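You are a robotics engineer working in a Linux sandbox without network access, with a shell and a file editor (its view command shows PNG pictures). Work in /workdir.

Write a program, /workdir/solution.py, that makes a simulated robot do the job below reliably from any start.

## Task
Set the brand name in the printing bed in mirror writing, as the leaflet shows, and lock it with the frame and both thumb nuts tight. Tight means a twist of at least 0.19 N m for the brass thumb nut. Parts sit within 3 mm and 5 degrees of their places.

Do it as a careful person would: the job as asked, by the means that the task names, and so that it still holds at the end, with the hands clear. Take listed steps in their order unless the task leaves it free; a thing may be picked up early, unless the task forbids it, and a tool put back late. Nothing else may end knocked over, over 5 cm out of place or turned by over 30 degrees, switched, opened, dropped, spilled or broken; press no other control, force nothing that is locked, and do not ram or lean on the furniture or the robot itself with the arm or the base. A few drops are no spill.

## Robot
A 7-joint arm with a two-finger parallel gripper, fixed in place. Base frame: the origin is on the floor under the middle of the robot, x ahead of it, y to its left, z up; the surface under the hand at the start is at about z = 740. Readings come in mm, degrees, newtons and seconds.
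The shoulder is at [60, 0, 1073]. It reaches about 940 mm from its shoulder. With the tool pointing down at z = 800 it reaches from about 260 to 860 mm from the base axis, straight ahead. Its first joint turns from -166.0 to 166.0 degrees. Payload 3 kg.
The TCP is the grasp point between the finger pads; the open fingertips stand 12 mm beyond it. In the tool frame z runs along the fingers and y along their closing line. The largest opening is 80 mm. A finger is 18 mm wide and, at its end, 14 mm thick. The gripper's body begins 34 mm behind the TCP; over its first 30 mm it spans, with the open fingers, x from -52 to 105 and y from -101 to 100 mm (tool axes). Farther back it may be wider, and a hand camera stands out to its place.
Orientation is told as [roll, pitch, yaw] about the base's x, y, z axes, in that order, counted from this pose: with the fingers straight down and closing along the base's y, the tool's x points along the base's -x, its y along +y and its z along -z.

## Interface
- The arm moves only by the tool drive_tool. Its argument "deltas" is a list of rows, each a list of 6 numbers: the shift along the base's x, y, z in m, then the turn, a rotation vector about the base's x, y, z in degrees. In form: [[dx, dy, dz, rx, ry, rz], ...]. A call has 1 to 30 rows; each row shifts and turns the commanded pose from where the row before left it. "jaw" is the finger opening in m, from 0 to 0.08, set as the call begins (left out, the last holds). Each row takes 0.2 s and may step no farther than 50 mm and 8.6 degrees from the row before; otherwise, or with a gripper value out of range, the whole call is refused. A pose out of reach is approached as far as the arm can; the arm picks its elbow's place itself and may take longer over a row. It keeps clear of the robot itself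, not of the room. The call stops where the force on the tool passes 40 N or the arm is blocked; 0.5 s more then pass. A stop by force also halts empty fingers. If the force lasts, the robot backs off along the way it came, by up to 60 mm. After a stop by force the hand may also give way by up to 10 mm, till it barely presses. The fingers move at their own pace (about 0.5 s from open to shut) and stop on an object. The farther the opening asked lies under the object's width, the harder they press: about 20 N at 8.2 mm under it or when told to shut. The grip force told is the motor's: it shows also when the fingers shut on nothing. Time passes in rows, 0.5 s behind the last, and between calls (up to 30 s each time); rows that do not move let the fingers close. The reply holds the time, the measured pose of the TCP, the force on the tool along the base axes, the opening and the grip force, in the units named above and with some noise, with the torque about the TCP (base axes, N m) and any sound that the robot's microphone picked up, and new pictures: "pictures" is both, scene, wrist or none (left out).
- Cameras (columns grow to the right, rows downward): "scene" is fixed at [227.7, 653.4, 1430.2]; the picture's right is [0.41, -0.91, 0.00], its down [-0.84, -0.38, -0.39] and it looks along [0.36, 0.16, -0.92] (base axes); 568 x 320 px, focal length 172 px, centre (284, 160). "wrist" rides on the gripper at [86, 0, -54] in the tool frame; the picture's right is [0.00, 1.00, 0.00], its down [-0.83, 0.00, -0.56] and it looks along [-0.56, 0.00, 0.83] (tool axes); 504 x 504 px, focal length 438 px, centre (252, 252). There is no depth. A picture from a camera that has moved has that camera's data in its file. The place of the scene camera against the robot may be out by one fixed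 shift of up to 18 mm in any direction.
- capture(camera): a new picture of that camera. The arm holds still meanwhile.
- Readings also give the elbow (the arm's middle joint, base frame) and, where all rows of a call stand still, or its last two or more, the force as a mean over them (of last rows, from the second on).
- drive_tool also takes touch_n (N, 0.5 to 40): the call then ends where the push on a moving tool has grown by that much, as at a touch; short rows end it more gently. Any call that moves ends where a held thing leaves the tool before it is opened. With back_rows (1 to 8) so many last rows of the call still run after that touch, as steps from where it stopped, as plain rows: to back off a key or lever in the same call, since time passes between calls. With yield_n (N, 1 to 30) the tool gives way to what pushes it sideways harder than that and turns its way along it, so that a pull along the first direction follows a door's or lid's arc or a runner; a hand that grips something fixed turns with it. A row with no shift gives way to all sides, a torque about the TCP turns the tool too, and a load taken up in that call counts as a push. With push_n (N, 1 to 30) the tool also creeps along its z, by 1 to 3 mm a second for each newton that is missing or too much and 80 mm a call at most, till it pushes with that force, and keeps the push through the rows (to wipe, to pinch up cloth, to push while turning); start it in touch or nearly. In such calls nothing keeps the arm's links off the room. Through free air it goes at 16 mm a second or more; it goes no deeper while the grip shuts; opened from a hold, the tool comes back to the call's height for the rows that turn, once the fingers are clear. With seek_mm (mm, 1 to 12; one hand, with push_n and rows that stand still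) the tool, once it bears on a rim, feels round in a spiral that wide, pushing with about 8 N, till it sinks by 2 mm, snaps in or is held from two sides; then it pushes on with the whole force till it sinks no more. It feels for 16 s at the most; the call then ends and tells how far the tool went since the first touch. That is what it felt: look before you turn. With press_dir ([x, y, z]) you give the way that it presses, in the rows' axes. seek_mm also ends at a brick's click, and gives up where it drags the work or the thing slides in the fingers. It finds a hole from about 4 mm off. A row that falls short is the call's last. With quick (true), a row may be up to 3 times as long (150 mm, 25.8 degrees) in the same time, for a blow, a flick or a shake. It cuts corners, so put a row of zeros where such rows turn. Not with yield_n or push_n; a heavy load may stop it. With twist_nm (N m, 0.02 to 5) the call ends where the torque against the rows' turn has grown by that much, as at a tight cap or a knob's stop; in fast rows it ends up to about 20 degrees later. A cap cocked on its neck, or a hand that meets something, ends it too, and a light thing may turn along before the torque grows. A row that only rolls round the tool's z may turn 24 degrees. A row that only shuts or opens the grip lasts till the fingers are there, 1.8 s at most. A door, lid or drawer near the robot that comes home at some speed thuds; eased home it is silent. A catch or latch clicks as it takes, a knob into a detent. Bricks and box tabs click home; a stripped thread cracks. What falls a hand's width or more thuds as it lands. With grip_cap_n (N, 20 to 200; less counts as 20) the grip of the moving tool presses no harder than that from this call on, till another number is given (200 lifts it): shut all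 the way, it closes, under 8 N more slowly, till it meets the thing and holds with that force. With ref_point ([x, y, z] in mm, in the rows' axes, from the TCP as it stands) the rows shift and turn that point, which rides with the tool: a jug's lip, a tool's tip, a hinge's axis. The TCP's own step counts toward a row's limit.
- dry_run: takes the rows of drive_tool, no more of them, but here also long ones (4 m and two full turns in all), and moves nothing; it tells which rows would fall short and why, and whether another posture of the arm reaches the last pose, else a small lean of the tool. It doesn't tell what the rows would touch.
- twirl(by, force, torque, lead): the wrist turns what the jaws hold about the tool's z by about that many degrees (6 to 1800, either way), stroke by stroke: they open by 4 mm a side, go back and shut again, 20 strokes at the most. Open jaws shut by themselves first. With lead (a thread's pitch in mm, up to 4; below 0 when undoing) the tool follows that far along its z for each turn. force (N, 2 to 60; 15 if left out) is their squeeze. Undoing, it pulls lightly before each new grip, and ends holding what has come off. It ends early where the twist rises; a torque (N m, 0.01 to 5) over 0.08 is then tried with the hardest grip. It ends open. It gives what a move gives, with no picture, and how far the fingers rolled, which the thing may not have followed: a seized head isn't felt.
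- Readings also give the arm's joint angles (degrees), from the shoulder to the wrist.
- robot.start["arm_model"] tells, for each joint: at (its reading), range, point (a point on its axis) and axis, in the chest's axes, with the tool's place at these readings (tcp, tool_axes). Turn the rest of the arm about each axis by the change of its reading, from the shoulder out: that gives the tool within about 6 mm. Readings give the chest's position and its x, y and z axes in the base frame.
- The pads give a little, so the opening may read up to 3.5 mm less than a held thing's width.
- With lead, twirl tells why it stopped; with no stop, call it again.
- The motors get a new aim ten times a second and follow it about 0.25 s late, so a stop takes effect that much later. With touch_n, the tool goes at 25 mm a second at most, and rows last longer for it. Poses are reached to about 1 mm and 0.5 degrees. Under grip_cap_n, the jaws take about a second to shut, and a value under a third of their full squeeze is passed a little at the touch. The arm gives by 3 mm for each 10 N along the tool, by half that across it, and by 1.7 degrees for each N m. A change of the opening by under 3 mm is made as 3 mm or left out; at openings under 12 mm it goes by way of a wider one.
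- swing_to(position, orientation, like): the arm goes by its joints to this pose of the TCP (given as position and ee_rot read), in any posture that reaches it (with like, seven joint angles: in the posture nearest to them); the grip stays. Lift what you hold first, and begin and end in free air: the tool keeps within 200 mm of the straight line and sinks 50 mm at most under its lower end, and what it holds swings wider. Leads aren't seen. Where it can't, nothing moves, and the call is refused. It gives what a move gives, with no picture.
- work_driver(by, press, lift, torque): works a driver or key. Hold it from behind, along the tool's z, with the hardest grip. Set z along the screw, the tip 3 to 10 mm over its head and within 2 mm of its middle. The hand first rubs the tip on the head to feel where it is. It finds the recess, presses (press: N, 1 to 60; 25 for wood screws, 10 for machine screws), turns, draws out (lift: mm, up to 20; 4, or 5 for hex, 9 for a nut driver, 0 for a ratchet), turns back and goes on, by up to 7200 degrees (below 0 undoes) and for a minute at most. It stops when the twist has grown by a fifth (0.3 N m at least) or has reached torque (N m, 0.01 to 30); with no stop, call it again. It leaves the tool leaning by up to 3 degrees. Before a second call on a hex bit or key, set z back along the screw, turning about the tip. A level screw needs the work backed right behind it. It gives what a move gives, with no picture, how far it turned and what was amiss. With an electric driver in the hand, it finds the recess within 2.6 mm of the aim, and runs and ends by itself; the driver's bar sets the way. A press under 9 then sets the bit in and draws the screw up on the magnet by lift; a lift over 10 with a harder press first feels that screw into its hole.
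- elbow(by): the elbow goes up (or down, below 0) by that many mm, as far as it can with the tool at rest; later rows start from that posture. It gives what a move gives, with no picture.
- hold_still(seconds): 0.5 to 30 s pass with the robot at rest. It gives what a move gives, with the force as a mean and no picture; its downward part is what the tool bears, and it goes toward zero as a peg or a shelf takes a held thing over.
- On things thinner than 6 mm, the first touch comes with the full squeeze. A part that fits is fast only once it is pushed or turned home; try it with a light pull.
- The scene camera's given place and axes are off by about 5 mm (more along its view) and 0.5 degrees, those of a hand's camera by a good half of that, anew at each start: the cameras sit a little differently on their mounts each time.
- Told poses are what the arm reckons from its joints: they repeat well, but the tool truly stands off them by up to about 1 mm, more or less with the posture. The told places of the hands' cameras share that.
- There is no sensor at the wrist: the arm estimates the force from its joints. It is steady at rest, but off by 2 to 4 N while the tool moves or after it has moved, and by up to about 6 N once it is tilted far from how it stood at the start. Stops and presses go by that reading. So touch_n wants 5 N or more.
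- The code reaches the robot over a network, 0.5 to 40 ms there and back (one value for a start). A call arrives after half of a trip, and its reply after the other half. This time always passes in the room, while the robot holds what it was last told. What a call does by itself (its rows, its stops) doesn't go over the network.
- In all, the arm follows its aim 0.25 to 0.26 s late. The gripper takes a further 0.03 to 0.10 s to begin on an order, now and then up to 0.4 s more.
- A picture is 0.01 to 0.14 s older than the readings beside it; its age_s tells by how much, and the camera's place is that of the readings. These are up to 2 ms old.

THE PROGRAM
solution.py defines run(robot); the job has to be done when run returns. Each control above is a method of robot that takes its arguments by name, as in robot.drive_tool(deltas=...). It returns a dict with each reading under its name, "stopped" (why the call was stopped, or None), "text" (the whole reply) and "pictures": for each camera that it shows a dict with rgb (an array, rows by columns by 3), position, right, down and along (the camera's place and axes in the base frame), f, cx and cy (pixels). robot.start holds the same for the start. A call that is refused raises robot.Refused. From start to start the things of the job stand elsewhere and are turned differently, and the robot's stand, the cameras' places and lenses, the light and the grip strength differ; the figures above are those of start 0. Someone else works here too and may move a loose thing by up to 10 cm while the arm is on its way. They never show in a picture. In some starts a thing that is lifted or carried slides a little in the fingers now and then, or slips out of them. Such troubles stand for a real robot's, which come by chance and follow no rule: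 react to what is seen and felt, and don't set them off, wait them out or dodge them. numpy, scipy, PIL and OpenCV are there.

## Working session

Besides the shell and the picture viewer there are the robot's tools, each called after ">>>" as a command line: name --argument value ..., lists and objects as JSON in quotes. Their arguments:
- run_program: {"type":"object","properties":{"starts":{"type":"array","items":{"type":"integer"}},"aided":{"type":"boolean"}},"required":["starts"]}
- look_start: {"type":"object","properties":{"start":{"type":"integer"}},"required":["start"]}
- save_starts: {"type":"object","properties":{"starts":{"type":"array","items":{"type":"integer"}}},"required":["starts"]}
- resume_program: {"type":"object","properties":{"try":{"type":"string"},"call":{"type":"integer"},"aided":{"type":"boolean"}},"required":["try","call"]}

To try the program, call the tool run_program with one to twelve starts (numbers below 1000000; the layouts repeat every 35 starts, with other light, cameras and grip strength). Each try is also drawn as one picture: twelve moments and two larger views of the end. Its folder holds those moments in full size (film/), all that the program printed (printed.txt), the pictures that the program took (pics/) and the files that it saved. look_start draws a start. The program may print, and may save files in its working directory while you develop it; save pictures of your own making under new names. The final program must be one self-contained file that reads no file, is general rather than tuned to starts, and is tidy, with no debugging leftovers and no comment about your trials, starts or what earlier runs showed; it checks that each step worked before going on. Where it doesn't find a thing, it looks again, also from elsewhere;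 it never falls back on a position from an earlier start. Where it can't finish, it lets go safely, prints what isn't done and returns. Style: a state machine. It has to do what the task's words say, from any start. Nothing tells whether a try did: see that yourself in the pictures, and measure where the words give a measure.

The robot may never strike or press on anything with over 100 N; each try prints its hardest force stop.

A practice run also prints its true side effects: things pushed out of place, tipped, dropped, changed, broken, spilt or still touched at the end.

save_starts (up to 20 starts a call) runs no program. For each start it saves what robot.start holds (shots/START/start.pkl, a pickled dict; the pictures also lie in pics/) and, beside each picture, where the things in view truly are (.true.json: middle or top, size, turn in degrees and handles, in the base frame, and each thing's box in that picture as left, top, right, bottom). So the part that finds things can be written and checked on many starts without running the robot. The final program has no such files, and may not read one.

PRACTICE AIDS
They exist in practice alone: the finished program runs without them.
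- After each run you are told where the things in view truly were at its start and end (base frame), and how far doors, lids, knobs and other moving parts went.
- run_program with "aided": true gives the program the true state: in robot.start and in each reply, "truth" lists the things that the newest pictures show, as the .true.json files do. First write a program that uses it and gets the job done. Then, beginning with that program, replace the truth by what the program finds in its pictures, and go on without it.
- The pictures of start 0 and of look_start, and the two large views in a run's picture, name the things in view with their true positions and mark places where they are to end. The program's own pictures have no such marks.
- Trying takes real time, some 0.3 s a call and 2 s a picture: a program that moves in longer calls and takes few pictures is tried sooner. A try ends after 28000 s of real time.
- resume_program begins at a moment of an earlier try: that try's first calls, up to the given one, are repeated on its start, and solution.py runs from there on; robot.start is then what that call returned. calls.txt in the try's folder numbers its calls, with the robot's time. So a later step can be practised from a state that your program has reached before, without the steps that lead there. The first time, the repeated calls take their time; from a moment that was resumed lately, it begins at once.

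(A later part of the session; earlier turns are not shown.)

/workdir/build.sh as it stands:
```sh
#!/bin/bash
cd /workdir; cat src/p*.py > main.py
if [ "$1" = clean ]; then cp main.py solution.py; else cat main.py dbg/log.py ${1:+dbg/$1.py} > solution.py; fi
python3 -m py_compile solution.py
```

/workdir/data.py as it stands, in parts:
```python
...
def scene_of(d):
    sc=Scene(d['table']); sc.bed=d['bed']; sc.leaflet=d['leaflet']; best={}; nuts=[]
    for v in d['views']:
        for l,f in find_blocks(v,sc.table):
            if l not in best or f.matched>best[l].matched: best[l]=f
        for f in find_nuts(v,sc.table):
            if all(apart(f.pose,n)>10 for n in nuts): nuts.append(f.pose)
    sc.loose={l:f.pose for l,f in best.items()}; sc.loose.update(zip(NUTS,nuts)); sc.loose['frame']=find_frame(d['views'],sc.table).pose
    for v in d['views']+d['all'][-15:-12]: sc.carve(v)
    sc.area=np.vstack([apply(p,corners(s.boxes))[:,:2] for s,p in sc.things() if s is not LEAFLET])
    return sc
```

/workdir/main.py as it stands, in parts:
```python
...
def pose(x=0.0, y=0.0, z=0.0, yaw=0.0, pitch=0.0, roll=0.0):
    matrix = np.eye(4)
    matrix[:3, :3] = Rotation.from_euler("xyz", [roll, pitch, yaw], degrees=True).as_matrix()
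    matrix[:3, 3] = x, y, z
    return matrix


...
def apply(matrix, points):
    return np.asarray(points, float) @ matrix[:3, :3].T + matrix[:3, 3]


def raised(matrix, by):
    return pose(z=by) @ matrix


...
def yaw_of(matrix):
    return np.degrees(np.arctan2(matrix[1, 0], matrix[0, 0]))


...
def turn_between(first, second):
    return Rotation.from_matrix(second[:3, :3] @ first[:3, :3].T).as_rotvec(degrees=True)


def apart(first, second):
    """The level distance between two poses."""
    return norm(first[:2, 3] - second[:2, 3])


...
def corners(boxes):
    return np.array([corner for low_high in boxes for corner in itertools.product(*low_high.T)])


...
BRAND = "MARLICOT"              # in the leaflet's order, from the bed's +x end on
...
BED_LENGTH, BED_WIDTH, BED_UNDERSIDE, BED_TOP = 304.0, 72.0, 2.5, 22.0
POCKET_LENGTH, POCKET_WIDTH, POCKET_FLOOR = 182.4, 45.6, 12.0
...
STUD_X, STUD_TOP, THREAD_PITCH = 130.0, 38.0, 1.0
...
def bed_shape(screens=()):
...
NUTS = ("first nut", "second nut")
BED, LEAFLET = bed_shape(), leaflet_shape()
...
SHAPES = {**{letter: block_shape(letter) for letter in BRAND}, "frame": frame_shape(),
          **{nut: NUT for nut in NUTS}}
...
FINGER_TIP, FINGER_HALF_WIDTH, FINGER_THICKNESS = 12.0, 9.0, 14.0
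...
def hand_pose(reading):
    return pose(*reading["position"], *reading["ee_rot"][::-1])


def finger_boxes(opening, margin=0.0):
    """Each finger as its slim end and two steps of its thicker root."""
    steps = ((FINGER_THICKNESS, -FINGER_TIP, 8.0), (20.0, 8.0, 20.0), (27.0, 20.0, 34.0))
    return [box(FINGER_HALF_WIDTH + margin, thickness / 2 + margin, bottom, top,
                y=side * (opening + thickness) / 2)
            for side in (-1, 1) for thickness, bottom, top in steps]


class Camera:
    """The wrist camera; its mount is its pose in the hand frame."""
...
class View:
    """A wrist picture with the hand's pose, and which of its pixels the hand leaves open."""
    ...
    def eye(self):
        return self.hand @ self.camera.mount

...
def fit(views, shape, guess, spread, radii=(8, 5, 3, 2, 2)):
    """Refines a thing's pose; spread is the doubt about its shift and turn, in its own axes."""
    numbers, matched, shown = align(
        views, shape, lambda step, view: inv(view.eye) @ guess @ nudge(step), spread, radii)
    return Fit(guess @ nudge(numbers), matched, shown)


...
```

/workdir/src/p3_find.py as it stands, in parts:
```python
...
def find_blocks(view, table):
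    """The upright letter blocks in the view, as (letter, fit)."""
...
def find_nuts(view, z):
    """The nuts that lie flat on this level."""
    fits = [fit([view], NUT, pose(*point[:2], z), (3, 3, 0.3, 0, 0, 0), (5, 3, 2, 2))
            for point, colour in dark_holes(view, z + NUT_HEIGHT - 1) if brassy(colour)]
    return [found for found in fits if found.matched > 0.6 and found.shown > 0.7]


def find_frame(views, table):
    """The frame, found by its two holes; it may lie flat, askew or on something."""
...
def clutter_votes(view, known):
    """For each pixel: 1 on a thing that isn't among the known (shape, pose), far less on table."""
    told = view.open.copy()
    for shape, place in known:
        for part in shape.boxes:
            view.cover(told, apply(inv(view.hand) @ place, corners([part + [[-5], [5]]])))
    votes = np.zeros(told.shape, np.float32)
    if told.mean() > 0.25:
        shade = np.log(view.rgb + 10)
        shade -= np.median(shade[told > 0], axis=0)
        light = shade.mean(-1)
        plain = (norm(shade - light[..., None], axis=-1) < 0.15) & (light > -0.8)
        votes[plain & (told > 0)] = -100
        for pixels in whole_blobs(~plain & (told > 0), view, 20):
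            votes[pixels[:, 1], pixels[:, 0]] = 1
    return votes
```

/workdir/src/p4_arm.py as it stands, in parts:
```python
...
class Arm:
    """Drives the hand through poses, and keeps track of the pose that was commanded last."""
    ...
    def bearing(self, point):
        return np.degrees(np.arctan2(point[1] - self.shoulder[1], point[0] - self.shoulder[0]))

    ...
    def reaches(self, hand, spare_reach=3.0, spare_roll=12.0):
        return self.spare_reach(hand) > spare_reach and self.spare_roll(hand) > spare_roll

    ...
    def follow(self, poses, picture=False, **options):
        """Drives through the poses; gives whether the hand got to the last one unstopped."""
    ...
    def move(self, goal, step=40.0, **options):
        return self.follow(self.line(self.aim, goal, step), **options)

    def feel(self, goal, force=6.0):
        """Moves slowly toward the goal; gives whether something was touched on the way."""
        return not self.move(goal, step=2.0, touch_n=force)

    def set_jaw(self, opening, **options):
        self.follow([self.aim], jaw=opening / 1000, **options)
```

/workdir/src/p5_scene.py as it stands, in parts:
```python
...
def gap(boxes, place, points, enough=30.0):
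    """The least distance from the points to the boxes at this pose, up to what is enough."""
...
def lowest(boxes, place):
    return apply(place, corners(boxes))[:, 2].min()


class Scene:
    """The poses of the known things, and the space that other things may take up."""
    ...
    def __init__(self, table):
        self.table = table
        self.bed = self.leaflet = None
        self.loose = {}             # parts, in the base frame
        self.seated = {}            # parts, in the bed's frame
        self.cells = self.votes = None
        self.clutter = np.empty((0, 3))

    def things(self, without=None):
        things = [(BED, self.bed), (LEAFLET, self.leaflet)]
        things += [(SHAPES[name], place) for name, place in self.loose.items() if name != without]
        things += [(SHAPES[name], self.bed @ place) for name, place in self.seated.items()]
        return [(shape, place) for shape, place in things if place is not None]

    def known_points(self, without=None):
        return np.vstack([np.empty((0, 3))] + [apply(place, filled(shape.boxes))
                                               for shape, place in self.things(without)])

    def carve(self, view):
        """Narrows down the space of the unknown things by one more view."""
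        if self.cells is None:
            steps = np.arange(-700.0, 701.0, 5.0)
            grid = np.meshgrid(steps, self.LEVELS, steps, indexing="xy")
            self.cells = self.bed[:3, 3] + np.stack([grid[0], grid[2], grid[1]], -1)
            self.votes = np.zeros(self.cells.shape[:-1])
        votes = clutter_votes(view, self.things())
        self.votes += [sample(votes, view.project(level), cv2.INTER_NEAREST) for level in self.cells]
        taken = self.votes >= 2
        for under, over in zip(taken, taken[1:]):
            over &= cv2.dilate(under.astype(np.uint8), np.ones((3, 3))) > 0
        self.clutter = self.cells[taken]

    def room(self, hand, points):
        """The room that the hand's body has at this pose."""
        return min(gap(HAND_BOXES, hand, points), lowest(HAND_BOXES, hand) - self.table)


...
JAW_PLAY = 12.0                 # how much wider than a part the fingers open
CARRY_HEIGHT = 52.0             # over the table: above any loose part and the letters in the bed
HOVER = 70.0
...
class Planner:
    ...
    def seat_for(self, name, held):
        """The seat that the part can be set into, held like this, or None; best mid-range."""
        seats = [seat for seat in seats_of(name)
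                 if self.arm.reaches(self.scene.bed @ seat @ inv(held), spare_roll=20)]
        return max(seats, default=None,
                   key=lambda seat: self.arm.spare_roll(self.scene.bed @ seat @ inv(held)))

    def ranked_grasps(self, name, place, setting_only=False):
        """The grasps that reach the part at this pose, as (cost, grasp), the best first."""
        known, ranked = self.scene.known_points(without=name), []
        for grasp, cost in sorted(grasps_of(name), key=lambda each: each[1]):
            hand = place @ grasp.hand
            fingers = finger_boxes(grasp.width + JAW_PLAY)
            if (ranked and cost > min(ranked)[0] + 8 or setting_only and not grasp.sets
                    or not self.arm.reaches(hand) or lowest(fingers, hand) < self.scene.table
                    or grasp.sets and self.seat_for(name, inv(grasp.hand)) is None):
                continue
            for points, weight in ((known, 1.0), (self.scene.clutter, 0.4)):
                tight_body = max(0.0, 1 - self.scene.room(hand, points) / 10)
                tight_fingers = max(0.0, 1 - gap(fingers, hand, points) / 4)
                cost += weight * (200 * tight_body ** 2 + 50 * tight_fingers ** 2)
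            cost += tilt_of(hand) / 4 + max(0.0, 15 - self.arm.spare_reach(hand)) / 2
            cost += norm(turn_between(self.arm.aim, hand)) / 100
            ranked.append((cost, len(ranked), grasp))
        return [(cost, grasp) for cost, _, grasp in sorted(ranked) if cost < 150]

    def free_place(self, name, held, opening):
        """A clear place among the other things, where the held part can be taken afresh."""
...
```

```bash
cd /workdir; python3 - <<'EOF'
s=open('src/p3_find.py').read()
s=s.replace('''    """For each pixel: 1 on a thing that isn't among the known (shape, pose), far less on table."""''','''    """How much each pixel speaks for an unknown thing; known holds (shape, pose) of the others."""''')
s=s.replace("""    votes = np.zeros(told.shape, np.float32)
""","""    votes = np.float32(-0.7) * (view.open > told)
""")
open('src/p3_find.py','w').write(s)
s=open('src/p5_scene.py').read()
s=s.replace("self.votes >= 2","self.votes > 1.2")
s=s.replace("lowest(fingers, hand) < self.scene.table\n","lowest(fingers, hand) < self.scene.table - 1.5\n")
s=s.replace("""        self.cells = self.votes = None
""","""        self.area = np.empty((0, 2))    # points that are known to be on the table
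        self.cells = self.votes = None
""")
s=s.replace("""        votes = clutter_votes(view, self.things())
""","""        feet = np.vstack([apply(place, corners(shape.boxes)) for shape, place in self.things()])
        self.area = np.vstack([self.area, feet[feet[:, 2] < self.table + 10, :2]])
        votes = clutter_votes(view, self.things())
""")
open('src/p5_scene.py','w').write(s)
s=open('data.py').read()
s=s.replace("    sc.area=np.vstack([apply(p,corners(s.boxes))[:,:2] for s,p in sc.things() if s is not LEAFLET])\n","")
open('data.py','w').write(s)
EOF
cat > src/p6_job.py <<'EOF'
# ---------------------------------------------------------------------------------------------
# The job
# ---------------------------------------------------------------------------------------------

TABLE_HEIGHT = 740.0            # roughly; it is felt once the bed is found
FULL_OPENING = 80.0
TIGHT, TIGHTEN_TO = 0.19, 0.32  # N m
STEPS = (*BRAND, "frame", *NUTS)
TRIES_PER_STEP = 10


class State(enum.Enum):
    FIND_BED = enum.auto()
    FIND_LEAFLET = enum.auto()
    CALIBRATE = enum.auto()
    SURVEY = enum.auto()
    CHOOSE = enum.auto()
    LOCATE = enum.auto()
    PICK = enum.auto()
    SHIFT = enum.auto()
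    SET = enum.auto()
    CHECK = enum.auto()
    TIGHTEN = enum.auto()
    RECOVER = enum.auto()
    INSPECT = enum.auto()
    GIVE_UP = enum.auto()
    WITHDRAW = enum.auto()
    DONE = enum.auto()


class Setback(Exception):
    """A step didn't go as planned; it may be tried again."""


class Job:
    """The state machine. Each state is the method of its name, which gives the next state."""

    def __init__(self, robot):
        self.robot = robot
        self.arm = Arm(robot)
        self.camera = Camera(robot.start)
        self.scene = Scene(TABLE_HEIGHT)
        self.planner = Planner(self.arm, self.scene)
        self.part = None            # the name of the part being worked on
        self.grasp = None
        self.held = None            # its pose in the hand frame, while it is held
        self.tries = Counter()
        self.tight = set()
        self.trouble = None

    def run(self):
        state = State.FIND_BED
        while state is not State.DONE:
            try:
                state = getattr(self, state.name.lower())()
            except (Setback, self.robot.Refused) as setback:
                self.trouble = str(setback)
                state = State.DONE if state in (State.GIVE_UP, State.WITHDRAW) else State.RECOVER

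    # Moving and looking

    def view(self):
        held = None if self.held is None else apply(self.held, corners(SHAPES[self.part].boxes))
        return View(self.arm.reading, self.camera, held)

    def travel(self, goal, **options):
        load = [] if self.held is None else [(SHAPES[self.part], self.held)]
        way = self.planner.way(goal, self.arm.opening, load)
        if way is None:
            raise Setback("there is no clear way for the hand")
        if not self.arm.follow(way, **options):
            raise Setback("the arm was stopped on its way")

    def look_at(self, target, distance, yaws, pitches=(20, 10, 0, -10, -20, -30)):
        """A view of the target from the first of these attitudes that has room, or None."""
        points = np.vstack([self.scene.known_points(), self.scene.clutter])
        for pitch, yaw in itertools.product(pitches, yaws):
            hand = pose(yaw=yaw, pitch=pitch)
            hand[:3, 3] = target - apply(hand @ self.camera.mount, [0, -0.05 * distance, distance])
            if (self.arm.reaches(hand, 10, 20) and self.scene.room(hand, points) > 25
                    and gap(finger_boxes(FULL_OPENING), hand, points) > 25
                    and norm(hand[:2, 3] - self.arm.shoulder[:2]) > 240):
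                self.travel(hand, picture=True, jaw=FULL_OPENING / 1000)
                return self.view()
        return None

    def observe(self, views):
        """Notes the loose parts that the views show; gives their names."""
        scene, fits = self.scene, {}
        blocks = [found for view in views for found in find_blocks(view, scene.table)]
        for letter, found in sorted(blocks, key=lambda each: each[1].matched):
            if letter not in scene.seated and found.matched > 0.65:
                fits[letter] = found.pose
        nuts = [found for view in views for found in find_nuts(view, scene.table)]
        for found in sorted(nuts, key=lambda each: -each.matched):
            free = [nut for nut in NUTS if nut not in scene.seated and nut not in fits]
            taken = [fits.get(nut) for nut in NUTS if nut in fits]
            taken += [scene.bed @ scene.seated[nut] for nut in NUTS if nut in scene.seated]
            if free and all(apart(found.pose, other) > 20 for other in taken):
                fits[min(free, key=lambda nut: apart(scene.loose[nut], found.pose)
                         if nut in scene.loose else 20)] = found.pose
        if "frame" not in scene.seated and (self.part == "frame" or "frame" not in scene.loose):
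            found = None
            if "frame" in scene.loose:
                found = fit(views, SHAPES["frame"], scene.loose["frame"], (3, 3, 3, 3, 1, 1))
            if found is None or found.matched < 0.6:
                found = find_frame(views, scene.table)
            if found is not None and found.matched > 0.6 and found.shown > 0.4:
                fits["frame"] = found.pose
        scene.loose.update(fits)
        for view in views:
            scene.carve(view)
        return set(fits)

    def refit_bed(self, view):
        screens = [np.sort(apply(place, part), axis=0) for name, place in self.scene.seated.items()
                   for part in SHAPES[name].boxes]
        found = fit([view], bed_shape(screens), self.scene.bed, (1.5, 1.5, 0.1, 0, 0, 0.2))
        if found.matched < 0.4:
            raise Setback("the bed isn't where it was")
        return found.pose

    def refit_held(self, view):
        found = fit_held(view, SHAPES[self.part], self.held, (3, 0.5, 3, 1, 5, 1), (14, 9, 6, 4, 2, 2))
        if found.matched < 0.4:
            raise Setback("the part isn't seen in the hand")
        self.held = found.pose

    def holds(self):
        return -5.0 < self.arm.opening - self.grasp.width < 2.5

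    def let_go(self):
        """Opens the fingers and draws them out."""
        self.held = None
        self.arm.set_jaw(min(FULL_OPENING, self.grasp.width + JAW_PLAY))
        self.arm.move(self.arm.aim @ pose(z=HOVER), picture=True)

    # States

    def find_bed(self):
        """Looks round from high up, to both sides of where the hand began."""
        self.arm.move(raised(self.arm.aim, max(0.0, self.scene.table + 350 - self.arm.aim[2, 3])))
        first = self.arm.bearing(self.arm.aim[:3, 3])
        for radius, turn in itertools.product((560, 720, 420), (0, 35, -35, 70, -70)):
            target = self.arm.shoulder * [1, 1, 0] + apply(pose(yaw=first + turn),
                                                           [radius, 0, self.scene.table])
            view = self.look_at(target, 470, [first + turn], (10, 0, -10))
            self.scene.bed = view and find_bed(view, self.scene.table)
            if self.scene.bed is not None:
                return State.FIND_LEAFLET
        self.trouble = "the printing bed wasn't found"
        return State.GIVE_UP

    def find_leaflet(self):
        bed = self.scene.bed
        for x in (0, 120, -120):
            view = self.look_at(apply(bed, [x, 260, 80]), 520, [yaw_of(bed) + 90], (-10, -20))
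            self.scene.leaflet = view and find_leaflet(view, bed)
            if self.scene.leaflet is not None:
                break
        return State.CALIBRATE

    def calibrate(self):
        """Finds the camera's mount from views of the bed, and feels the bed's height."""
        scene, arm = self.scene, self.arm
        views = [self.look_at(apply(scene.bed, [0, 0, BED_TOP]), 330, [yaw_of(scene.bed) + turn],
                              (10, 0, -10)) for turn in (20, 100, 180)]
        views = [view for view in views if view]
        scene.bed = calibrate(views, scene.bed, 4.0).pose
        on_top = scene.bed @ pose(POCKET_LENGTH / 2 + 16, 0, BED_TOP + FINGER_TIP, 180)
        self.travel(raised(on_top, 45), jaw=0.0)
        arm.feel(raised(on_top, 15))
        if not arm.feel(raised(on_top, -15), 5.0):
            raise Setback("the bed's top wasn't felt")
        scene.table = scene.bed[2, 3] = arm.hand[2, 3] - FINGER_TIP - BED_TOP
        for x in (60, -100):
            self.travel(scene.bed @ pose(x, 0, 100, 180), picture=True)
            arm.set_jaw(FULL_OPENING, picture=True)
            views.append(self.view())
        found = calibrate(views, scene.bed, 0.0)
        if found.matched < 0.5:
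            raise Setback("the views of the bed don't agree")
        scene.bed = found.pose
        return State.SURVEY

    def survey(self):
        """Looks over the table round the bed, along two rows and from two sides."""
        views = []
        for y, xs, turn in ((110, range(300, -501, -160), 155), (-70, range(-500, 301, 160), 0)):
            for x in xs:
                target = apply(self.scene.bed, [x, y, 15])
                views.append(self.look_at(target, 400, [self.arm.bearing(target) + turn]))
        self.observe([view for view in views if view])
        return State.CHOOSE

    def choose(self):
        """Takes up the first step that isn't done."""
        for name in STEPS:
            if name not in self.scene.seated or name in NUTS and name not in self.tight:
                self.part = name
                self.tries[name] += 1
                if self.tries[name] > TRIES_PER_STEP:
                    return State.GIVE_UP
                return State.TIGHTEN if name in self.scene.seated else State.LOCATE
        return State.INSPECT

    def locate(self):
        """Looks at the part, from further sides where it isn't seen or is hard to get at."""
        name, scene, ranked = self.part, self.scene, []
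        self.trouble = f"the part '{name}' wasn't found"
        if name not in scene.loose:
            return State.SURVEY
        seen = False
        for turn in (0, 155, 80, -70):
            target = scene.loose[name][:3, 3] + [0, 0, 15]
            view = self.look_at(target, 380 if name == "frame" or turn and not seen else 280,
                                [self.arm.bearing(target) + turn], (10, 20, 0, -10, -20))
            seen |= view is not None and name in self.observe([view])
            ranked = self.planner.ranked_grasps(name, scene.loose[name]) if seen else []
            if ranked and ranked[0][0] < 12:
                break
        if not seen:
            del scene.loose[name]
            return State.SURVEY
        if not ranked:
            self.trouble = f"the part '{name}' can't be reached"
            return State.CHOOSE
        self.grasp = ranked[0][1]
        return State.PICK

    def pick(self):
        name, scene, arm, grasp = self.part, self.scene, self.arm, self.grasp
        place = scene.loose[name]
        self.travel(place @ grasp.hand @ pose(z=HOVER), picture=True,
                    jaw=(grasp.width + JAW_PLAY) / 1000)
        view = self.view()
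        spread = {"frame": (2, 2, 1, 1, 0.3, 0.5), **dict.fromkeys(NUTS, (2, 2, 0.1, 0, 0, 0))}
        found = fit([view], SHAPES[name], place, spread.get(name, (2, 2, 0.1, 0, 0, 2)))
        if found.matched < 0.5:
            raise Setback(f"the part '{name}' isn't where it was")
        scene.loose[name] = found.pose
        hand = found.pose @ grasp.hand
        arm.move(hand @ pose(z=HOVER - 10))
        arm.feel(hand @ pose(z=-grasp.sink), 7.0)
        if (inv(hand) @ arm.hand)[2, 3] > 2.0:
            raise Setback(f"the hand met something over the part '{name}'")
        self.held = inv(arm.hand) @ scene.loose.pop(name)
        arm.set_jaw(0.0)
        scene.loose[name] = found.pose
        if not self.holds():
            raise Setback(f"the part '{name}' wasn't gripped")
        del scene.loose[name]
        if not arm.move(raised(arm.aim, CARRY_HEIGHT + 5), step=15.0, picture=True):
            raise Setback(f"the part '{name}' wasn't lifted")
        self.refit_held(self.view())
        return State.SET if grasp.sets else State.SHIFT

    def shift(self):
        """Puts the part down where it can be taken with a grasp that sets it."""
        name, arm = self.part, self.arm
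        place = self.planner.free_place(name, self.held, self.grasp.width + JAW_PLAY)
        if place is None:
            raise Setback(f"there is no free place for the part '{name}'")
        self.travel(raised(place, CARRY_HEIGHT + 5) @ inv(self.held), picture=True)
        self.refit_held(self.view())
        arm.feel(raised(place, -4) @ inv(self.held), 7.0)
        self.scene.loose[name] = place
        self.let_go()
        return State.CHOOSE

    def set(self):
        name, scene, arm = self.part, self.scene, self.arm
        seat = self.planner.seat_for(name, self.held)
        if seat is None:
            return State.SHIFT
        aside = pose(x=-3.0) if name in BRAND[1:] else pose()
        over = CARRY_HEIGHT + 2 - seat[2, 3]
        self.travel(raised(scene.bed @ aside @ seat, over) @ inv(self.held), picture=True)
        view = self.view()
        self.refit_held(view)
        bed = self.refit_bed(view)
        hand = bed @ seat @ inv(self.held)
        if name in BRAND:
            beside = bed @ aside @ seat @ inv(self.held)
            rim = BED_TOP - POCKET_FLOOR + 2
            arm.move(raised(beside, over))
            arm.feel(raised(beside, rim), 7.0)
            arm.move(raised(hand, rim), step=2.0, picture=True)
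            arm.feel(raised(hand, -3), 7.0)
        else:
            arm.move(raised(hand, over - 3), picture=True)
            arm.feel(raised(hand, -3), 7.0)
        self.short = (arm.hand @ self.held)[2, 3] - (bed @ seat)[2, 3]
        scene.seated[name] = seat
        if name in NUTS:
            return State.TIGHTEN
        self.let_go()
        return State.CHECK

    def check(self):
        return State.CHOOSE

    def tighten(self):
        for _ in range(4):
            self.arm.reading = self.robot.twirl(by=1800, torque=TIGHTEN_TO, lead=THREAD_PITCH)
            self.arm.aim = self.arm.hand
            if self.arm.reading["stopped"]:
                break
        self.tight.add(self.part)
        self.let_go()
        return State.CHOOSE

    def recover(self):
        if self.held is not None and self.holds():
            return State.GIVE_UP
        self.held = None
        self.arm.move(self.arm.aim @ pose(z=HOVER), step=10.0)
        return State.CHOOSE

    def inspect(self):
        self.look_at(apply(self.scene.bed, [0, 0, BED_TOP]), 330, [yaw_of(self.scene.bed) + 90])
        return State.WITHDRAW

    def give_up(self):
        print(f"Not done: {self.trouble}")
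        return State.WITHDRAW

    def withdraw(self):
        return State.DONE


def run(robot):
    Job(robot).run()
EOF
cat > dbg/log.py <<'EOF'


import pickle as _pickle, time as _time, traceback as _tb, builtins as _b, functools as _ft
_TRUTH={}
def say(*a):
    with open('say.txt','a') as f: _b.print(f'[{len(ROBOT.log)-1}]',*a,file=f)
def _p(M):
    return '('+' '.join('%.1f'%v for v in M[:3,3])+' | '+' '.join('%.1f'%v for v in Rotation.from_matrix(M[:3,:3]).as_euler('xyz',degrees=True))+')'
class _Logged:
    def __init__(s,robot):
        s._r=robot; s.start=robot.start; s.Refused=robot.Refused; s.log=[('start',{},s._strip(robot.start))]
    def _strip(s,r):
        r=dict(r); r['pictures']={k:{**v,'rgb':None} for k,v in r.get('pictures',{}).items()}; return r
    def __getattr__(s,name):
        def call(**kw):
            r=getattr(s._r,name)(**kw); s.log.append((name,kw,s._strip(r)))
            if name not in ('drive_tool',): say('   ',name,kw,r['text'].replace('\n',' / ')[:700])
            elif r['stopped'] or 'sound' in r['text']: say('    stop:',(r['stopped'] or '')[:110],r['position'],r['force'],r['grip_width'],[l for l in r['text'].split('\n') if 'sound' in l])
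            return r
        return call
def _wrap_state(n):
    f=getattr(Job,n)
    def g(self):
        global JOB; JOB=self
        say(n.upper(),self.part or '', 't=%.0f'%self.arm.reading['t'])
        try: r=f(self)
        except Exception as e: say('  !!',type(e).__name__,e); raise
        if n=='locate' and r is State.PICK: say('    grasp',_p(self.grasp.hand),self.grasp[1:],'at',_p(inv(self.scene.bed)@self.scene.loose[self.part]))
        if n=='pick': say('    width',self.arm.opening,'force',self.arm.reading['grip_force'],self.arm.reading['force'])
        if n=='set': say('    short %.1f'%getattr(self,'short',0))
        if n=='survey': say('    loose',list(self.scene.loose))
        return r
    setattr(Job,n,g)
for _s in State:
    if _s.name not in ('DONE','CHOOSE'): _wrap_state(_s.name.lower())
_fh=fit_held
def fit_held(view,shape,guess,*a):
    r=_fh(view,shape,guess,*a); say('    held',_p(r.pose),'change',_p(inv(guess)@r.pose),'m%.2f s%.2f'%r[1:]); return r
_rb=Job.refit_bed
def _refit_bed(self,view):
    old=self.scene.bed; r=_rb(self,view); say('    bed change',_p(inv(old)@r)); return r
Job.refit_bed=_refit_bed
_run=globals().get('run')
def run(robot):
    global ROBOT
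    ROBOT=r=_Logged(robot); t=_time.time()
    try: (globals().get('experiment') or _run)(r)
    finally:
        _pickle.dump(r.log,open('log.pkl','wb')); print('real',round(_time.time()-t),'cpu',round(_time.process_time()),'calls',len(r.log))
        if 'JOB' in globals(): _pickle.dump((JOB.scene.table,JOB.scene.bed,JOB.scene.leaflet,JOB.camera.mount),open('cal.pkl','wb'))
EOF
./build.sh
```

```text
(no output)
```

>>> run_program --starts '[21]' --aided true

```text
start 21: the program ran to its end; ended at 437 s after 169 calls; force stops 0; side effects: type frame is still touched; picture: runs/012_start21/film.png
truly, at the start (base frame, mm): letter m block middle [201.0, 489.0, 756.0], turned -147.0 degrees; letter a block middle [186.0, 763.0, 756.0], turned -154.0 degrees; letter r block middle [580.0, 434.0, 756.0], turned -2.0 degrees; letter l block middle [349.0, 272.0, 756.0], turned -143.0 degrees; letter i block middle [431.0, 311.0, 756.0], turned -80.0 degrees; letter c block middle [162.0, 551.0, 756.0], turned -179.0 degrees; letter o block middle [266.0, 467.0, 756.0], turned -14.0 degrees; letter t block middle [307.0, 394.0, 756.0], turned 81.0 degrees; locking frame middle [448.0, 634.0, 756.0], turned -50.0 degrees; brass thumb nut middle [42.0, 592.0, 747.0], turned -89.0 degrees; brass thumb nut middle [531.0, 384.0, 747.0], turned 8.0 degrees; printing bed middle [324.0, 536.0, 759.0], turned -45.0 degrees; frame rest middle [448.0, 634.0, 747.0], turned -50.0 degrees
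truly, at the end (base frame, mm): letter m block middle [377.0, 482.0, 768.0], turned -45.0 degrees; letter a block middle [358.0, 502.0, 768.0], turned -45.0 degrees; letter r block middle [341.0, 520.0, 768.0], turned -45.0 degrees; letter l block middle [325.0, 534.0, 768.0], turned -45.0 degrees; letter i block middle [314.0, 547.0, 768.0], turned -45.0 degrees; letter c block middle [302.0, 559.0, 768.0], turned -45.0 degrees; letter o block middle [285.0, 575.0, 768.0], turned 135.0 degrees; letter t block middle [268.0, 592.0, 768.0], turned -46.0 degrees; locking frame middle [324.0, 535.0, 798.0], turned -45.0 degrees; brass thumb nut middle [42.0, 592.0, 747.0], turned -89.0 degrees; brass thumb nut middle [531.0, 384.0, 747.0], turned 8.0 degrees; printing bed middle [324.0, 536.0, 759.0], turned -45.0 degrees; frame rest middle [447.0, 634.0, 747.0], turned -50.0 degrees; leaflet middle [599.0, 739.0, 873.0], turned -49.0 degrees
Not done: the bed isn't where it was
real 438 cpu 11 calls 170
```

```bash
cd /workdir; cat runs/012_start21/say.txt | cut -c1-200
```

```text
[0] FIND_BED  t=0
[3] FIND_LEAFLET  t=7
[4] CALIBRATE  t=9
[10]     stop: stopped in row 10: the force on the tool changed by as much as was asked; the commanded pose now lies on the r [400.3, 461.8, 774.4] [0.2, 0.4, 3.1] 0.0 []
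[14] SURVEY  t=37
[24]     loose ['A', 'M', 'R', 'C', 'T', 'I', 'L', 'O', 'first nut', 'second nut', 'frame']
[24] LOCATE M t=65
[25]     grasp (0.0 0.0 27.0 | 0.0 0.0 180.0) (36.0, 0, True) at (-54.7 -119.7 -0.1 | 0.0 0.0 -101.3)
[25] PICK M t=72
[31]     held (1.8 0.1 -27.7 | -0.0 0.5 179.7) change (-0.5 -0.1 0.2 | -0.0 0.7 0.1) m0.53 s0.66
[31]     width 35.2 force 44.3 [0.6, 1.5, -0.8]
[31] SET M t=86
[32]     held (1.6 0.2 -27.5 | -0.2 0.5 179.8) change (0.2 -0.1 0.2 | -0.2 0.0 0.1) m0.61 s0.64
[32]     bed change (-0.4 -0.0 -0.0 | 0.0 0.0 0.0)
[36]     stop: stopped in row 8: the force on the tool changed by as much as was asked; the commanded pose now lies on the ro [377.7, 481.6, 780.0] [1.4, 0.7, 1.0] 35.2 []
[38]     short 0.1
[38] CHECK M t=100
[38] LOCATE A t=100
[39]     grasp (0.0 0.0 27.0 | 0.0 0.0 180.0) (36.0, 0, True) at (-258.4 63.6 -0.1 | 0.0 0.0 -108.7)
[39] PICK A t=104
[45]     held (1.5 0.2 -27.5 | -0.1 0.9 179.8) change (-0.3 0.0 -0.0 | 0.2 0.9 -0.2) m0.69 s0.69
[45]     width 35.2 force 44.6 [0.7, 0.6, -1.0]
[45] SET A t=118
[46]     held (1.4 0.2 -27.5 | -0.1 0.9 179.7) change (0.1 -0.0 0.0 | 0.0 -0.0 -0.1) m0.69 s0.69
[46]     bed change (-0.2 -0.2 -0.0 | 0.0 0.0 0.3)
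[50]     stop: stopped in row 8: the force on the tool changed by as much as was asked; the commanded pose now lies on the ro [357.6, 501.7, 780.1] [-1.1, 1.7, 2.9] 35.2 []
[52]     short 0.2
[52] CHECK A t=132
[52] LOCATE R t=132
[53]     grasp (-0.1 0.0 27.0 | 0.0 0.0 180.0) (36.0, 0, True) at (254.2 108.8 -0.1 | 0.0 0.0 43.3)
[53] PICK R t=137
[57]   !! Setback the hand met something over the part 'R'
[57] RECOVER R t=150
[58] LOCATE R t=152
[59]     grasp (-0.1 0.0 27.0 | 0.0 0.0 180.0) (36.0, 0, True) at (254.1 108.9 -0.1 | 0.0 0.0 43.3)
[59] PICK R t=158
[62]   !! Setback the hand met something over the part 'R'
[62] RECOVER R t=171
[63] LOCATE R t=173
[64]     grasp (-0.1 0.0 27.0 | 0.0 0.0 180.0) (36.0, 0, True) at (254.0 109.1 -0.1 | 0.0 0.0 43.4)
[64] PICK R t=178
[70]     held (0.6 -0.3 -27.3 | 1.0 1.1 179.4) change (-1.1 -1.7 0.6 | 1.0 0.8 -0.6) m0.69 s0.67
[70]     width 35.2 force 44.1 [-0.4, -0.5, -0.7]
[70] SET R t=195
[71]     held (0.3 -0.1 -27.2 | 0.8 0.8 179.4) change (0.3 -0.2 0.1 | -0.2 -0.2 0.0) m0.69 s0.67
[71]     bed change (-0.1 -0.2 0.0 | 0.0 0.0 0.1)
[75]     stop: stopped in row 4: the force on the tool changed by as much as was asked; the commanded pose now lies on the ro [339.4, 519.3, 789.5] [-2.0, 5.2, -0.1] 35.2 []
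[77]     short 9.9
[77] CHECK R t=207
[77] LOCATE L t=207
[78]     grasp (-1.5 0.0 27.0 | 0.0 0.0 180.0) (36.0, 0, True) at (205.0 -168.2 -0.1 | 0.0 0.0 -98.3)
[78] PICK L t=211
[84]     held (-0.3 0.3 -27.7 | -0.1 0.7 180.0) change (-0.8 0.4 -0.5 | -0.1 0.4 0.2) m0.59 s0.59
[84]     width 35.2 force 44.3 [0.9, 1.2, 0.5]
[84] SET L t=224
[85]     held (-0.0 0.3 -28.2 | 0.0 0.2 -180.0) change (-0.3 0.1 -0.5 | 0.1 -0.5 0.1) m0.57 s0.59
[85]     bed change (0.2 0.0 0.0 | 0.0 0.0 0.0)
[89]     stop: stopped in row 8: the force on the tool changed by as much as was asked; the commanded pose now lies on the ro [324.0, 535.5, 779.8] [-2.8, 0.6, 1.6] 35.2 []
[91]     short -0.8
[91] CHECK L t=238
[91] LOCATE I t=238
[92]     grasp (5.2 -0.0 27.0 | 0.0 0.0 -0.0) (36.0, 0, True) at (235.4 -82.9 -0.0 | 0.0 0.0 144.8)
[92] PICK I t=243
[98]     held (-4.6 0.7 -26.7 | 0.1 -2.9 0.3) change (-0.8 -0.0 1.8 | -0.2 -2.7 0.2) m0.90 s0.63
[98]     width 35.0 force 43.9 [-1.3, 0.2, -2.2]
[98] SET I t=257
[99]     held (-4.7 0.6 -26.7 | 0.1 -2.9 0.4) change (-0.1 -0.1 0.0 | 0.0 -0.0 0.1) m0.90 s0.63
[99]     bed change (0.2 -0.2 0.0 | 0.0 0.0 -0.0)
[103]     stop: stopped in row 8: the force on the tool changed by as much as was asked; the commanded pose now lies on the ro [309.7, 550.9, 780.9] [0.3, 1.4, 1.8] 35.0 []
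[105]     short 2.0
[105] CHECK I t=270
[105] LOCATE C t=270
[106]     grasp (-0.6 0.0 27.0 | 0.0 0.0 180.0) (36.0, 0, True) at (-125.9 -103.2 -0.0 | 0.0 0.0 -133.6)
[106] PICK C t=273
[112]     held (-0.4 0.2 -27.6 | -0.0 1.6 -180.0) change (-0.4 -0.3 0.4 | 0.1 1.1 -0.0) m0.78 s0.66
[112]     width 35.2 force 43.9 [0.1, -1.5, -1.2]
[112] SET C t=288
[113]     held (0.0 0.2 -30.2 | -0.0 2.2 -179.9) change (-0.4 0.0 -2.6 | 0.0 0.6 0.1) m0.77 s0.69
[113]     bed change (0.2 -0.1 0.0 | 0.0 0.0 -0.1)
[117]     stop: stopped in row 8: the force on the tool changed by as much as was asked; the commanded pose now lies on the ro [300.3, 560.5, 782.7] [-0.2, 0.0, 2.4] 35.0 []
[119]     short 0.1
[119] CHECK C t=303
[119] LOCATE O t=303
[120]     grasp (0.0 0.0 27.0 | 0.0 0.0 180.0) (36.0, 0, True) at (7.7 -89.6 -0.0 | 0.0 0.0 -149.2)
[120] PICK O t=307
[126]     held (0.2 0.2 -28.4 | -0.1 0.7 -179.5) change (-0.3 1.0 0.1 | 0.0 0.7 0.6) m0.83 s0.71
[126]     width 35.0 force 44.2 [-1.0, 0.2, -0.4]
[126] SET O t=322
[127]     held (0.3 0.1 -28.5 | 0.1 0.8 -179.6) change (-0.1 0.1 -0.1 | 0.1 0.1 -0.0) m0.78 s0.71
[127]     bed change (-0.1 -0.1 0.0 | 0.0 0.0 -0.1)
[131]     stop: stopped in row 7: the force on the tool changed by as much as was asked; the commanded pose now lies on the ro [284.1, 575.7, 784.4] [0.5, 0.1, 1.6] 35.0 []
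[133]     short 3.4
[133] CHECK O t=336
[133] LOCATE T t=336
[137]     grasp (0.0 0.0 27.0 | 0.0 0.0 0.0) (36.0, 0, False) at (89.0 -112.3 -0.0 | 0.0 0.0 126.3)
[137] PICK T t=356
[143]     held (2.9 0.0 -27.7 | -0.5 -1.5 -0.1) change (0.5 0.2 0.3 | -0.3 -1.5 0.0) m0.79 s0.60
[143]     width 35.0 force 43.6 [-0.8, 0.8, -1.6]
[143] SHIFT T t=371
[144]     held (2.8 0.0 -27.6 | -0.4 -1.5 -0.1) change (-0.1 0.0 0.1 | 0.0 -0.0 0.1) m0.74 s0.60
[145]     stop: stopped in row 30: the force on the tool changed by as much as was asked; the commanded pose now lies on the r [308.7, 405.3, 768.4] [-0.7, -0.7, 1.3] 35.0 []
[147] LOCATE T t=383
[148]     grasp (-1.0 0.0 27.0 | 0.0 0.0 180.0) (36.0, 0, True) at (81.6 -101.4 -0.0 | 0.0 0.0 90.3)
[148] PICK T t=385
[154]     held (-1.4 -0.2 -29.5 | 0.4 0.1 180.0) change (-0.8 -0.6 -0.8 | 0.1 0.1 -0.2) m0.81 s0.64
[154]     width 35.0 force 44.4 [-0.3, -0.4, -1.6]
[154] SET T t=402
[155]     held (-1.3 -0.2 -29.8 | 0.2 -0.0 -179.7) change (-0.1 -0.0 -0.2 | -0.2 -0.1 0.3) m0.66 s0.64
[155]     bed change (0.1 -0.3 0.0 | 0.0 0.0 -0.1)
[159]     stop: stopped in row 5: the force on the tool changed by as much as was asked; the commanded pose now lies on the ro [265.8, 592.3, 791.1] [-1.1, 2.0, 2.2] 35.0 []
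[161]     short 8.9
[161] CHECK T t=416
[161] LOCATE frame t=416
[162]     grasp (-16.0 0.0 13.0 | 0.0 0.0 0.0) (56.0, 4, True) at (18.6 156.7 14.1 | 0.5 0.3 175.0)
[162] PICK frame t=420
[168]     held (15.9 0.1 -10.4 | -0.4 -0.1 0.1) change (-0.8 0.5 0.2 | -0.0 -0.2 -0.1) m0.82 s0.46
[168]     width 55.2 force 44.6 [0.4, 1.4, -1.6]
[168] SET frame t=435
[169]     held (15.9 0.2 -10.6 | -0.9 -0.0 0.1) change (0.0 0.1 -0.2 | -0.5 0.1 0.0) m0.87 s0.46
[169]   !! Setback the bed isn't where it was
[169] RECOVER frame t=437
[169] GIVE_UP frame t=437
[169] WITHDRAW frame t=437
```

View /workdir/runs/012_start21/film.png

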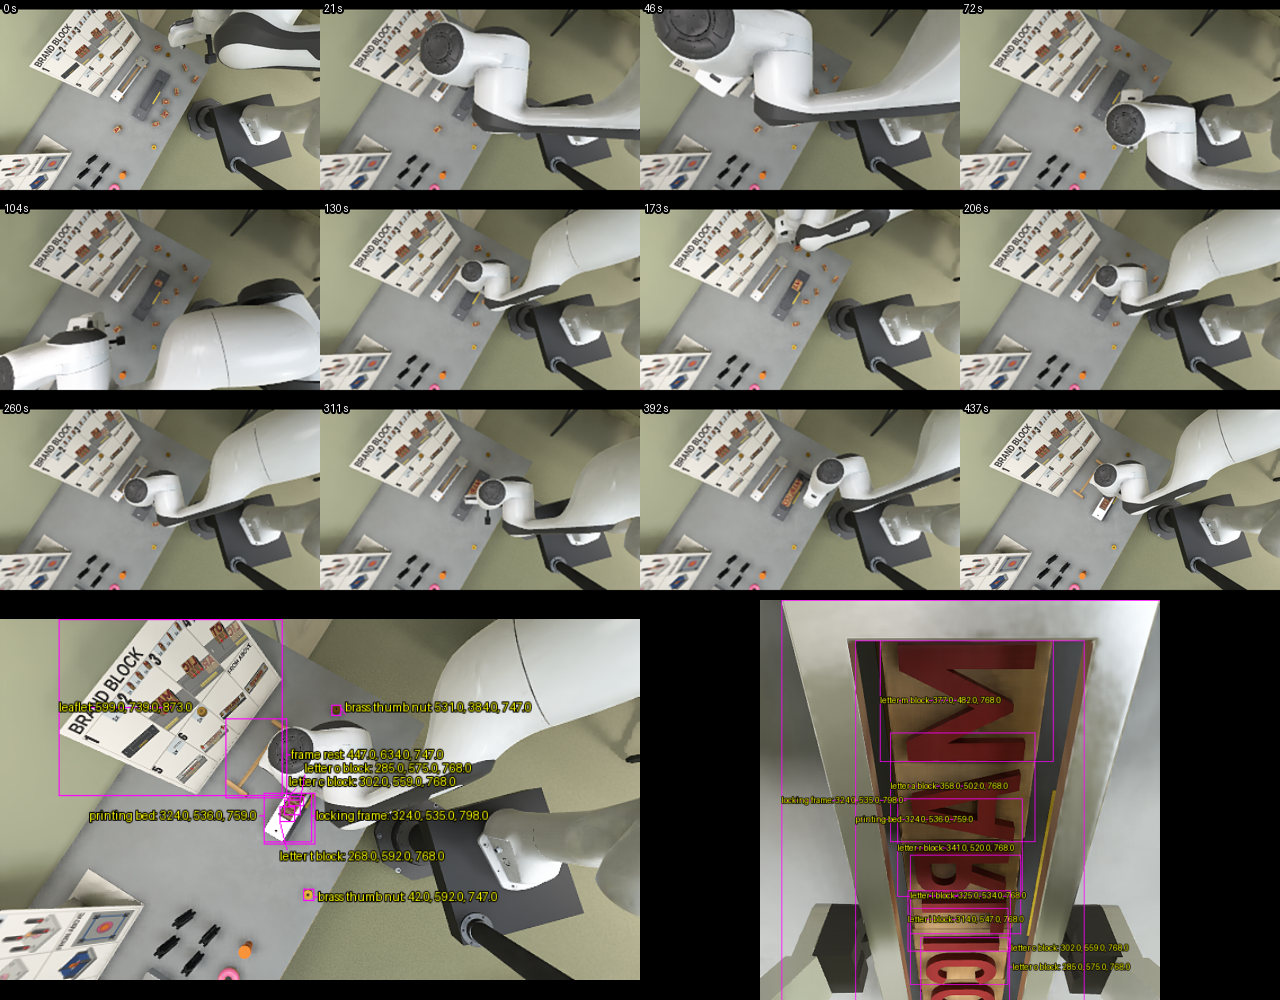

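```bash
cd /workdir; cat > lg.py <<'EOF'
import pickle,sys,numpy as np
from main import *
run=sys.argv[1]; log=pickle.load(open(f'runs/{run}/log.pkl','rb'))
try: table,bed,leaf,mount=pickle.load(open(f'runs/{run}/cal.pkl','rb'))
except Exception: bed=np.eye(4)
def p(M): return '('+' '.join('%.1f'%v for v in M[:3,3])+' | '+' '.join('%.1f'%v for v in Rotation.from_matrix(M[:3,:3]).as_euler('xyz',degrees=True))+')'
for a in sys.argv[2:]:
    lo,hi=(map(int,a.split('-')) if '-' in a else (int(a),int(a)))
    for i in range(lo,hi+1):
        n,kw,r=log[i]; D=np.array(kw.get('deltas',[[0]*6])); s=D.sum(0)
        print(i,f"t{r['t']:.1f}",len(D),'d',(bed[:3,:3].T@s[:3]*1000).round(1),s[3:].round(1),{k:v for k,v in kw.items() if k!='deltas'},p(inv(bed)@hand_pose(r)),'F',(bed[:3,:3].T@r['force']).round(1),'M',(bed[:3,:3].T@r['moment']).round(2),'w',r['grip_width'],'STOP' if r['stopped'] else '',[round(x) for x in r['joint angles']] if len(sys.argv)<0 else '')
        ex=[l for l in r['text'].split('\n') if ':' not in l[:45] or l.split(':')[0] not in r]
        if ex: print('     ',str(ex)[:400])
EOF
python3 lg.py 012_start21 54-57 65-69 72-77 129-132 157-160; python3 -c "
import pickle
log=pickle.load(open('runs/012_start21/log.pkl','rb'))
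for i in (54,55,56,57): print(log[i][2]['joint angles'],log[i][2]['elbow'])"
```

```text
54 t142.4 24 d [   5.5   26.7 -111.1] [  7.3   2.5 138.5] {'jaw': 0.048, 'pictures': 'wrist'} (253.1 108.7 98.6 | 0.1 -0.1 -136.5) F [0.4 2.1 1.2] M [-0.05  0.08 -0.02] w 48.0  
55 t143.2 1 d [ -0.7  -0.5 -10. ] [0.  0.  0.3] {} (252.4 108.2 88.3 | 0.1 -0.1 -136.0) F [-0.5  0.6  0.2] M [ 0.2  -0.09  0.05] w 48.0  
56 t149.7 30 d [  0.    0.  -58.1] [0. 0. 0.] {'touch_n': 7.0} (253.1 108.4 31.5 | 0.1 -0.1 -136.0) F [-0.7  1.3  0.3] M [-0.06 -0.08  0.28] w 48.0  
57 t150.4 1 d [ 0.   0.  -1.9] [0. 0. 0.] {'touch_n': 7.0} (253.0 108.6 29.4 | 0.1 -0.1 -136.0) F [-1.2  1.5 -0.1] M [-0.04 -0.23  0.33] w 48.0  
65 t184.2 24 d [   5.2   27.9 -111. ] [  7.3   2.5 138.6] {'jaw': 0.048, 'pictures': 'wrist'} (255.0 107.4 95.8 | -0.0 0.2 -136.5) F [-0.1 -0.7  1.2] M [ 0.08 -0.07  0.14] w 48.0  
66 t184.9 1 d [ -0.4  -0.8 -10. ] [0.  0.  0.2] {} (254.5 106.4 86.6 | -0.0 0.2 -136.5) F [-1.1  0.2 -0.2] M [ 0.02 -0.04  0.2 ] w 48.0  
67 t191.4 30 d [  0.    0.  -58.1] [0. 0. 0.] {'touch_n': 7.0} (254.5 107.1 29.6 | -0.0 0.2 -136.5) F [-1.3  0.8 -1. ] M [-0.03  0.04  0.19] w 48.0  
68 t192.1 1 d [ 0.   0.  -1.9] [0. 0. 0.] {'touch_n': 7.0} (254.6 106.4 27.8 | 0.0 0.3 -136.5) F [-1.8  1.4 -0.8] M [ 0.1  -0.03  0.2 ] w 48.0  
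69 t193.5 1 d [0. 0. 0.] [0. 0. 0.] {'jaw': 0.0} (254.8 106.4 27.3 | -0.0 0.2 -136.5) F [-1.6  1.8 -0.9] M [ 0.07 -0.03  0.2 ] w 35.2  
72 t198.8 1 d [-0.3 -0.1 -0.1] [0.3 0.  0.1] {} (21.1 -1.1 81.8 | 0.7 0.9 -179.4) F [-0.6  0.1  0.5] M [ 0.09 -0.02  0.05] w 35.2  
73 t202.5 16 d [  0.   0. -30.] [-0. -0. -0.] {'touch_n': 7.0} (21.2 -0.7 50.8 | 0.8 0.9 -179.3) F [-1.   0.7  0.3] M [-0.08  0.13  0.22] w 35.2  
74 t203.6 3 d [3. 0. 0.] [ 0.  0. -0.] {'pictures': 'wrist'} (22.4 -1.2 51.0 | 0.8 0.8 -179.4) F [-4.9  1.4 -1.1] M [-0.18 -0.08  0.1 ] w 35.2  
75 t204.8 8 d [  0.   0. -15.] [ 0. -0. -0.] {'touch_n': 7.0} (22.9 -0.9 49.1 | 0.8 0.8 -179.4) F [-5.1  2.3 -0.1] M [-0.06 -0.05  0.05] w 35.2 STOP 
76 t205.7 1 d [0. 0. 0.] [0. 0. 0.] {'jaw': 0.048} (24.2 -1.2 48.9 | 0.8 0.8 -179.4) F [-2.8  0.9 -0.6] M [ 0.04 -0.23  0.18] w 48.2  
77 t206.8 3 d [-1.  1. 70.] [-0. -0. -0.] {'pictures': 'wrist'} (22.8 -0.2 118.7 | 0.8 0.8 -179.4) F [0.2 0.4 0.7] M [-0.03 -0.03  0.05] w 48.2  
129 t331.6 16 d [  0.   0. -30.] [-0. -0. -0.] {'touch_n': 7.0} (-59.3 0.1 52.6 | -0.3 0.6 179.4) F [-1.2 -0.8  0.8] M [ 0.08 -0.08  0.3 ] w 35.0  
130 t332.8 3 d [ 3. -0.  0.] [0. 0. 0.] {'pictures': 'wrist'} (-56.1 -0.2 52.3 | -0.3 0.7 179.4) F [-2.9 -0.9 -0.5] M [ 0.07 -0.37  0.2 ] w 35.0  
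131 t334.7 8 d [  0.   0. -15.] [-0.  0. -0.] {'touch_n': 7.0} (-56.0 -0.1 44.0 | -0.3 0.6 179.4) F [0.3 0.4 1.6] M [0.04 0.12 0.15] w 35.0 STOP 
132 t335.4 1 d [0. 0. 0.] [0. 0. 0.] {'jaw': 0.048} (-56.0 -0.2 43.9 | -0.2 0.6 179.4) F [0.4 0.6 1.1] M [0.04 0.12 0.15] w 48.0  
157 t411.1 16 d [  0.   0. -30.] [-0. -0.  0.] {'touch_n': 7.0} (-83.0 -2.0 54.8 | 0.4 0.0 179.4) F [-0.9  0.5  0.5] M [-0.06 -0.13  0.23] w 35.0  
158 t412.2 3 d [ 3. -0.  0.] [ 0. -0.  0.] {'pictures': 'wrist'} (-80.5 -1.9 55.3 | 0.4 -0.1 179.5) F [-3.3  0.1 -0.4] M [ 0.04 -0.21  0.09] w 35.0  
159 t413.8 8 d [  0.   0. -15.] [ 0.  0. -0.] {'touch_n': 7.0} (-80.7 -1.3 50.7 | 0.3 0.0 179.5) F [-2.2  0.6  2.2] M [-0.04 -0.04  0.15] w 35.0 STOP 
160 t414.7 1 d [0. 0. 0.] [0. 0. 0.] {'jaw': 0.048} (-80.1 -2.0 50.7 | 0.3 0.0 179.5) F [-1.9  0.5  1.7] M [-0.09 -0.09  0.1 ] w 48.0  
[14.3, 44.1, 29.7, 95.7, -27.7, 47.9, -122.6] [312.9, 107.0, 1250.0]
[14.6, 45.1, 29.3, 95.6, -28.3, 47.0, -122.7] [315.0, 107.9, 1244.9]
[16.5, 51.3, 26.6, 93.5, -30.9, 42.8, -121.4] [330.0, 119.0, 1212.9]
[16.6, 51.5, 26.5, 93.4, -31.0, 42.7, -121.4] [330.8, 119.1, 1212.0]
```

```bash
cd /workdir
cat > dbg/servo.py <<'EOF'
def experiment(robot):
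    start=robot.start
    def drive(rows,**k): return robot.drive_tool(deltas=[[*(np.array(r[:3])/1000),*r[3:]] for r in rows],**k)
    r=drive([[0,0,15,0,0,0]]); base=hand_pose(r); rng=np.random.default_rng(1)
    def err(r,g): h=hand_pose(r); return np.r_[g[:3,3]-h[:3,3],turn_between(h,g)]
    f=lambda e:' '.join('%5.2f'%v for v in e)
    for mode in ('int','half','degauss','vert','degauss','vert'):
      for trial in range(2):
        g=pose(*rng.uniform(-8,8,2),rng.uniform(0,8))@base@pose(yaw=rng.uniform(-3,3))
        r=drive([err(r,g)]); say(mode,f(err(r,g)))
        for k in range(4):
            e=err(r,g)
            if mode=='int': rows=[e]
            elif mode=='half': rows=[e*0.5]
            elif mode=='vert':
                up=np.array([0,0,8,0,0,0]); rows=[e+up,0*up,-up/2,-up/2]
            else:
                offs=[a*np.array([np.cos(t),np.sin(t),0.5*np.cos(t+1),0.3*np.sin(t+1),0.3*np.cos(t+2),0.5*np.sin(t)]) for a,t in zip(np.linspace(2.5,0,13),np.arange(13)*np.pi/2)]
                rows=list(np.diff([0*e]+[o+(e if k else 0) for o in offs],axis=0))
            r=drive(rows); say('      ',f(err(r,g)))
EOF
./build.sh servo
```

```text
(no output)
```

>>> resume_program --try "012_start21" --call 169 --aided true

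```text
start 21: the program ran to its end; ended at 529 s after 61 calls; force stops 0; side effects: type frame is still touched; picture: runs/013_start21/film.png
truly, at the start (base frame, mm): letter m block middle [201.0, 489.0, 756.0], turned -147.0 degrees; letter a block middle [186.0, 763.0, 756.0], turned -154.0 degrees; letter r block middle [580.0, 434.0, 756.0], turned -2.0 degrees; letter l block middle [349.0, 272.0, 756.0], turned -143.0 degrees; letter i block middle [431.0, 311.0, 756.0], turned -80.0 degrees; letter c block middle [162.0, 551.0, 756.0], turned -179.0 degrees; letter o block middle [266.0, 467.0, 756.0], turned -14.0 degrees; letter t block middle [307.0, 394.0, 756.0], turned 81.0 degrees; locking frame middle [448.0, 634.0, 756.0], turned -50.0 degrees; brass thumb nut middle [42.0, 592.0, 747.0], turned -89.0 degrees; brass thumb nut middle [531.0, 384.0, 747.0], turned 8.0 degrees; printing bed middle [324.0, 536.0, 759.0], turned -45.0 degrees; frame rest middle [448.0, 634.0, 747.0], turned -50.0 degrees
truly, at the end (base frame, mm): letter m block middle [377.0, 482.0, 768.0], turned -45.0 degrees; letter a block middle [358.0, 502.0, 768.0], turned -45.0 degrees; letter r block middle [341.0, 520.0, 768.0], turned -45.0 degrees; letter l block middle [325.0, 534.0, 768.0], turned -45.0 degrees; letter i block middle [314.0, 547.0, 768.0], turned -45.0 degrees; letter c block middle [302.0, 559.0, 768.0], turned -45.0 degrees; letter o block middle [285.0, 575.0, 768.0], turned 135.0 degrees; letter t block middle [268.0, 592.0, 768.0], turned -46.0 degrees; locking frame middle [329.0, 535.0, 816.0], turned -44.0 degrees; brass thumb nut middle [42.0, 592.0, 747.0], turned -89.0 degrees; brass thumb nut middle [531.0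, 384.0, 747.0], turned 8.0 degrees; printing bed middle [324.0, 536.0, 759.0], turned -45.0 degrees; frame rest middle [447.0, 634.0, 747.0], turned -50.0 degrees; leaflet middle [599.0, 739.0, 873.0], turned -49.0 degrees
real 115 cpu 1 calls 62
```

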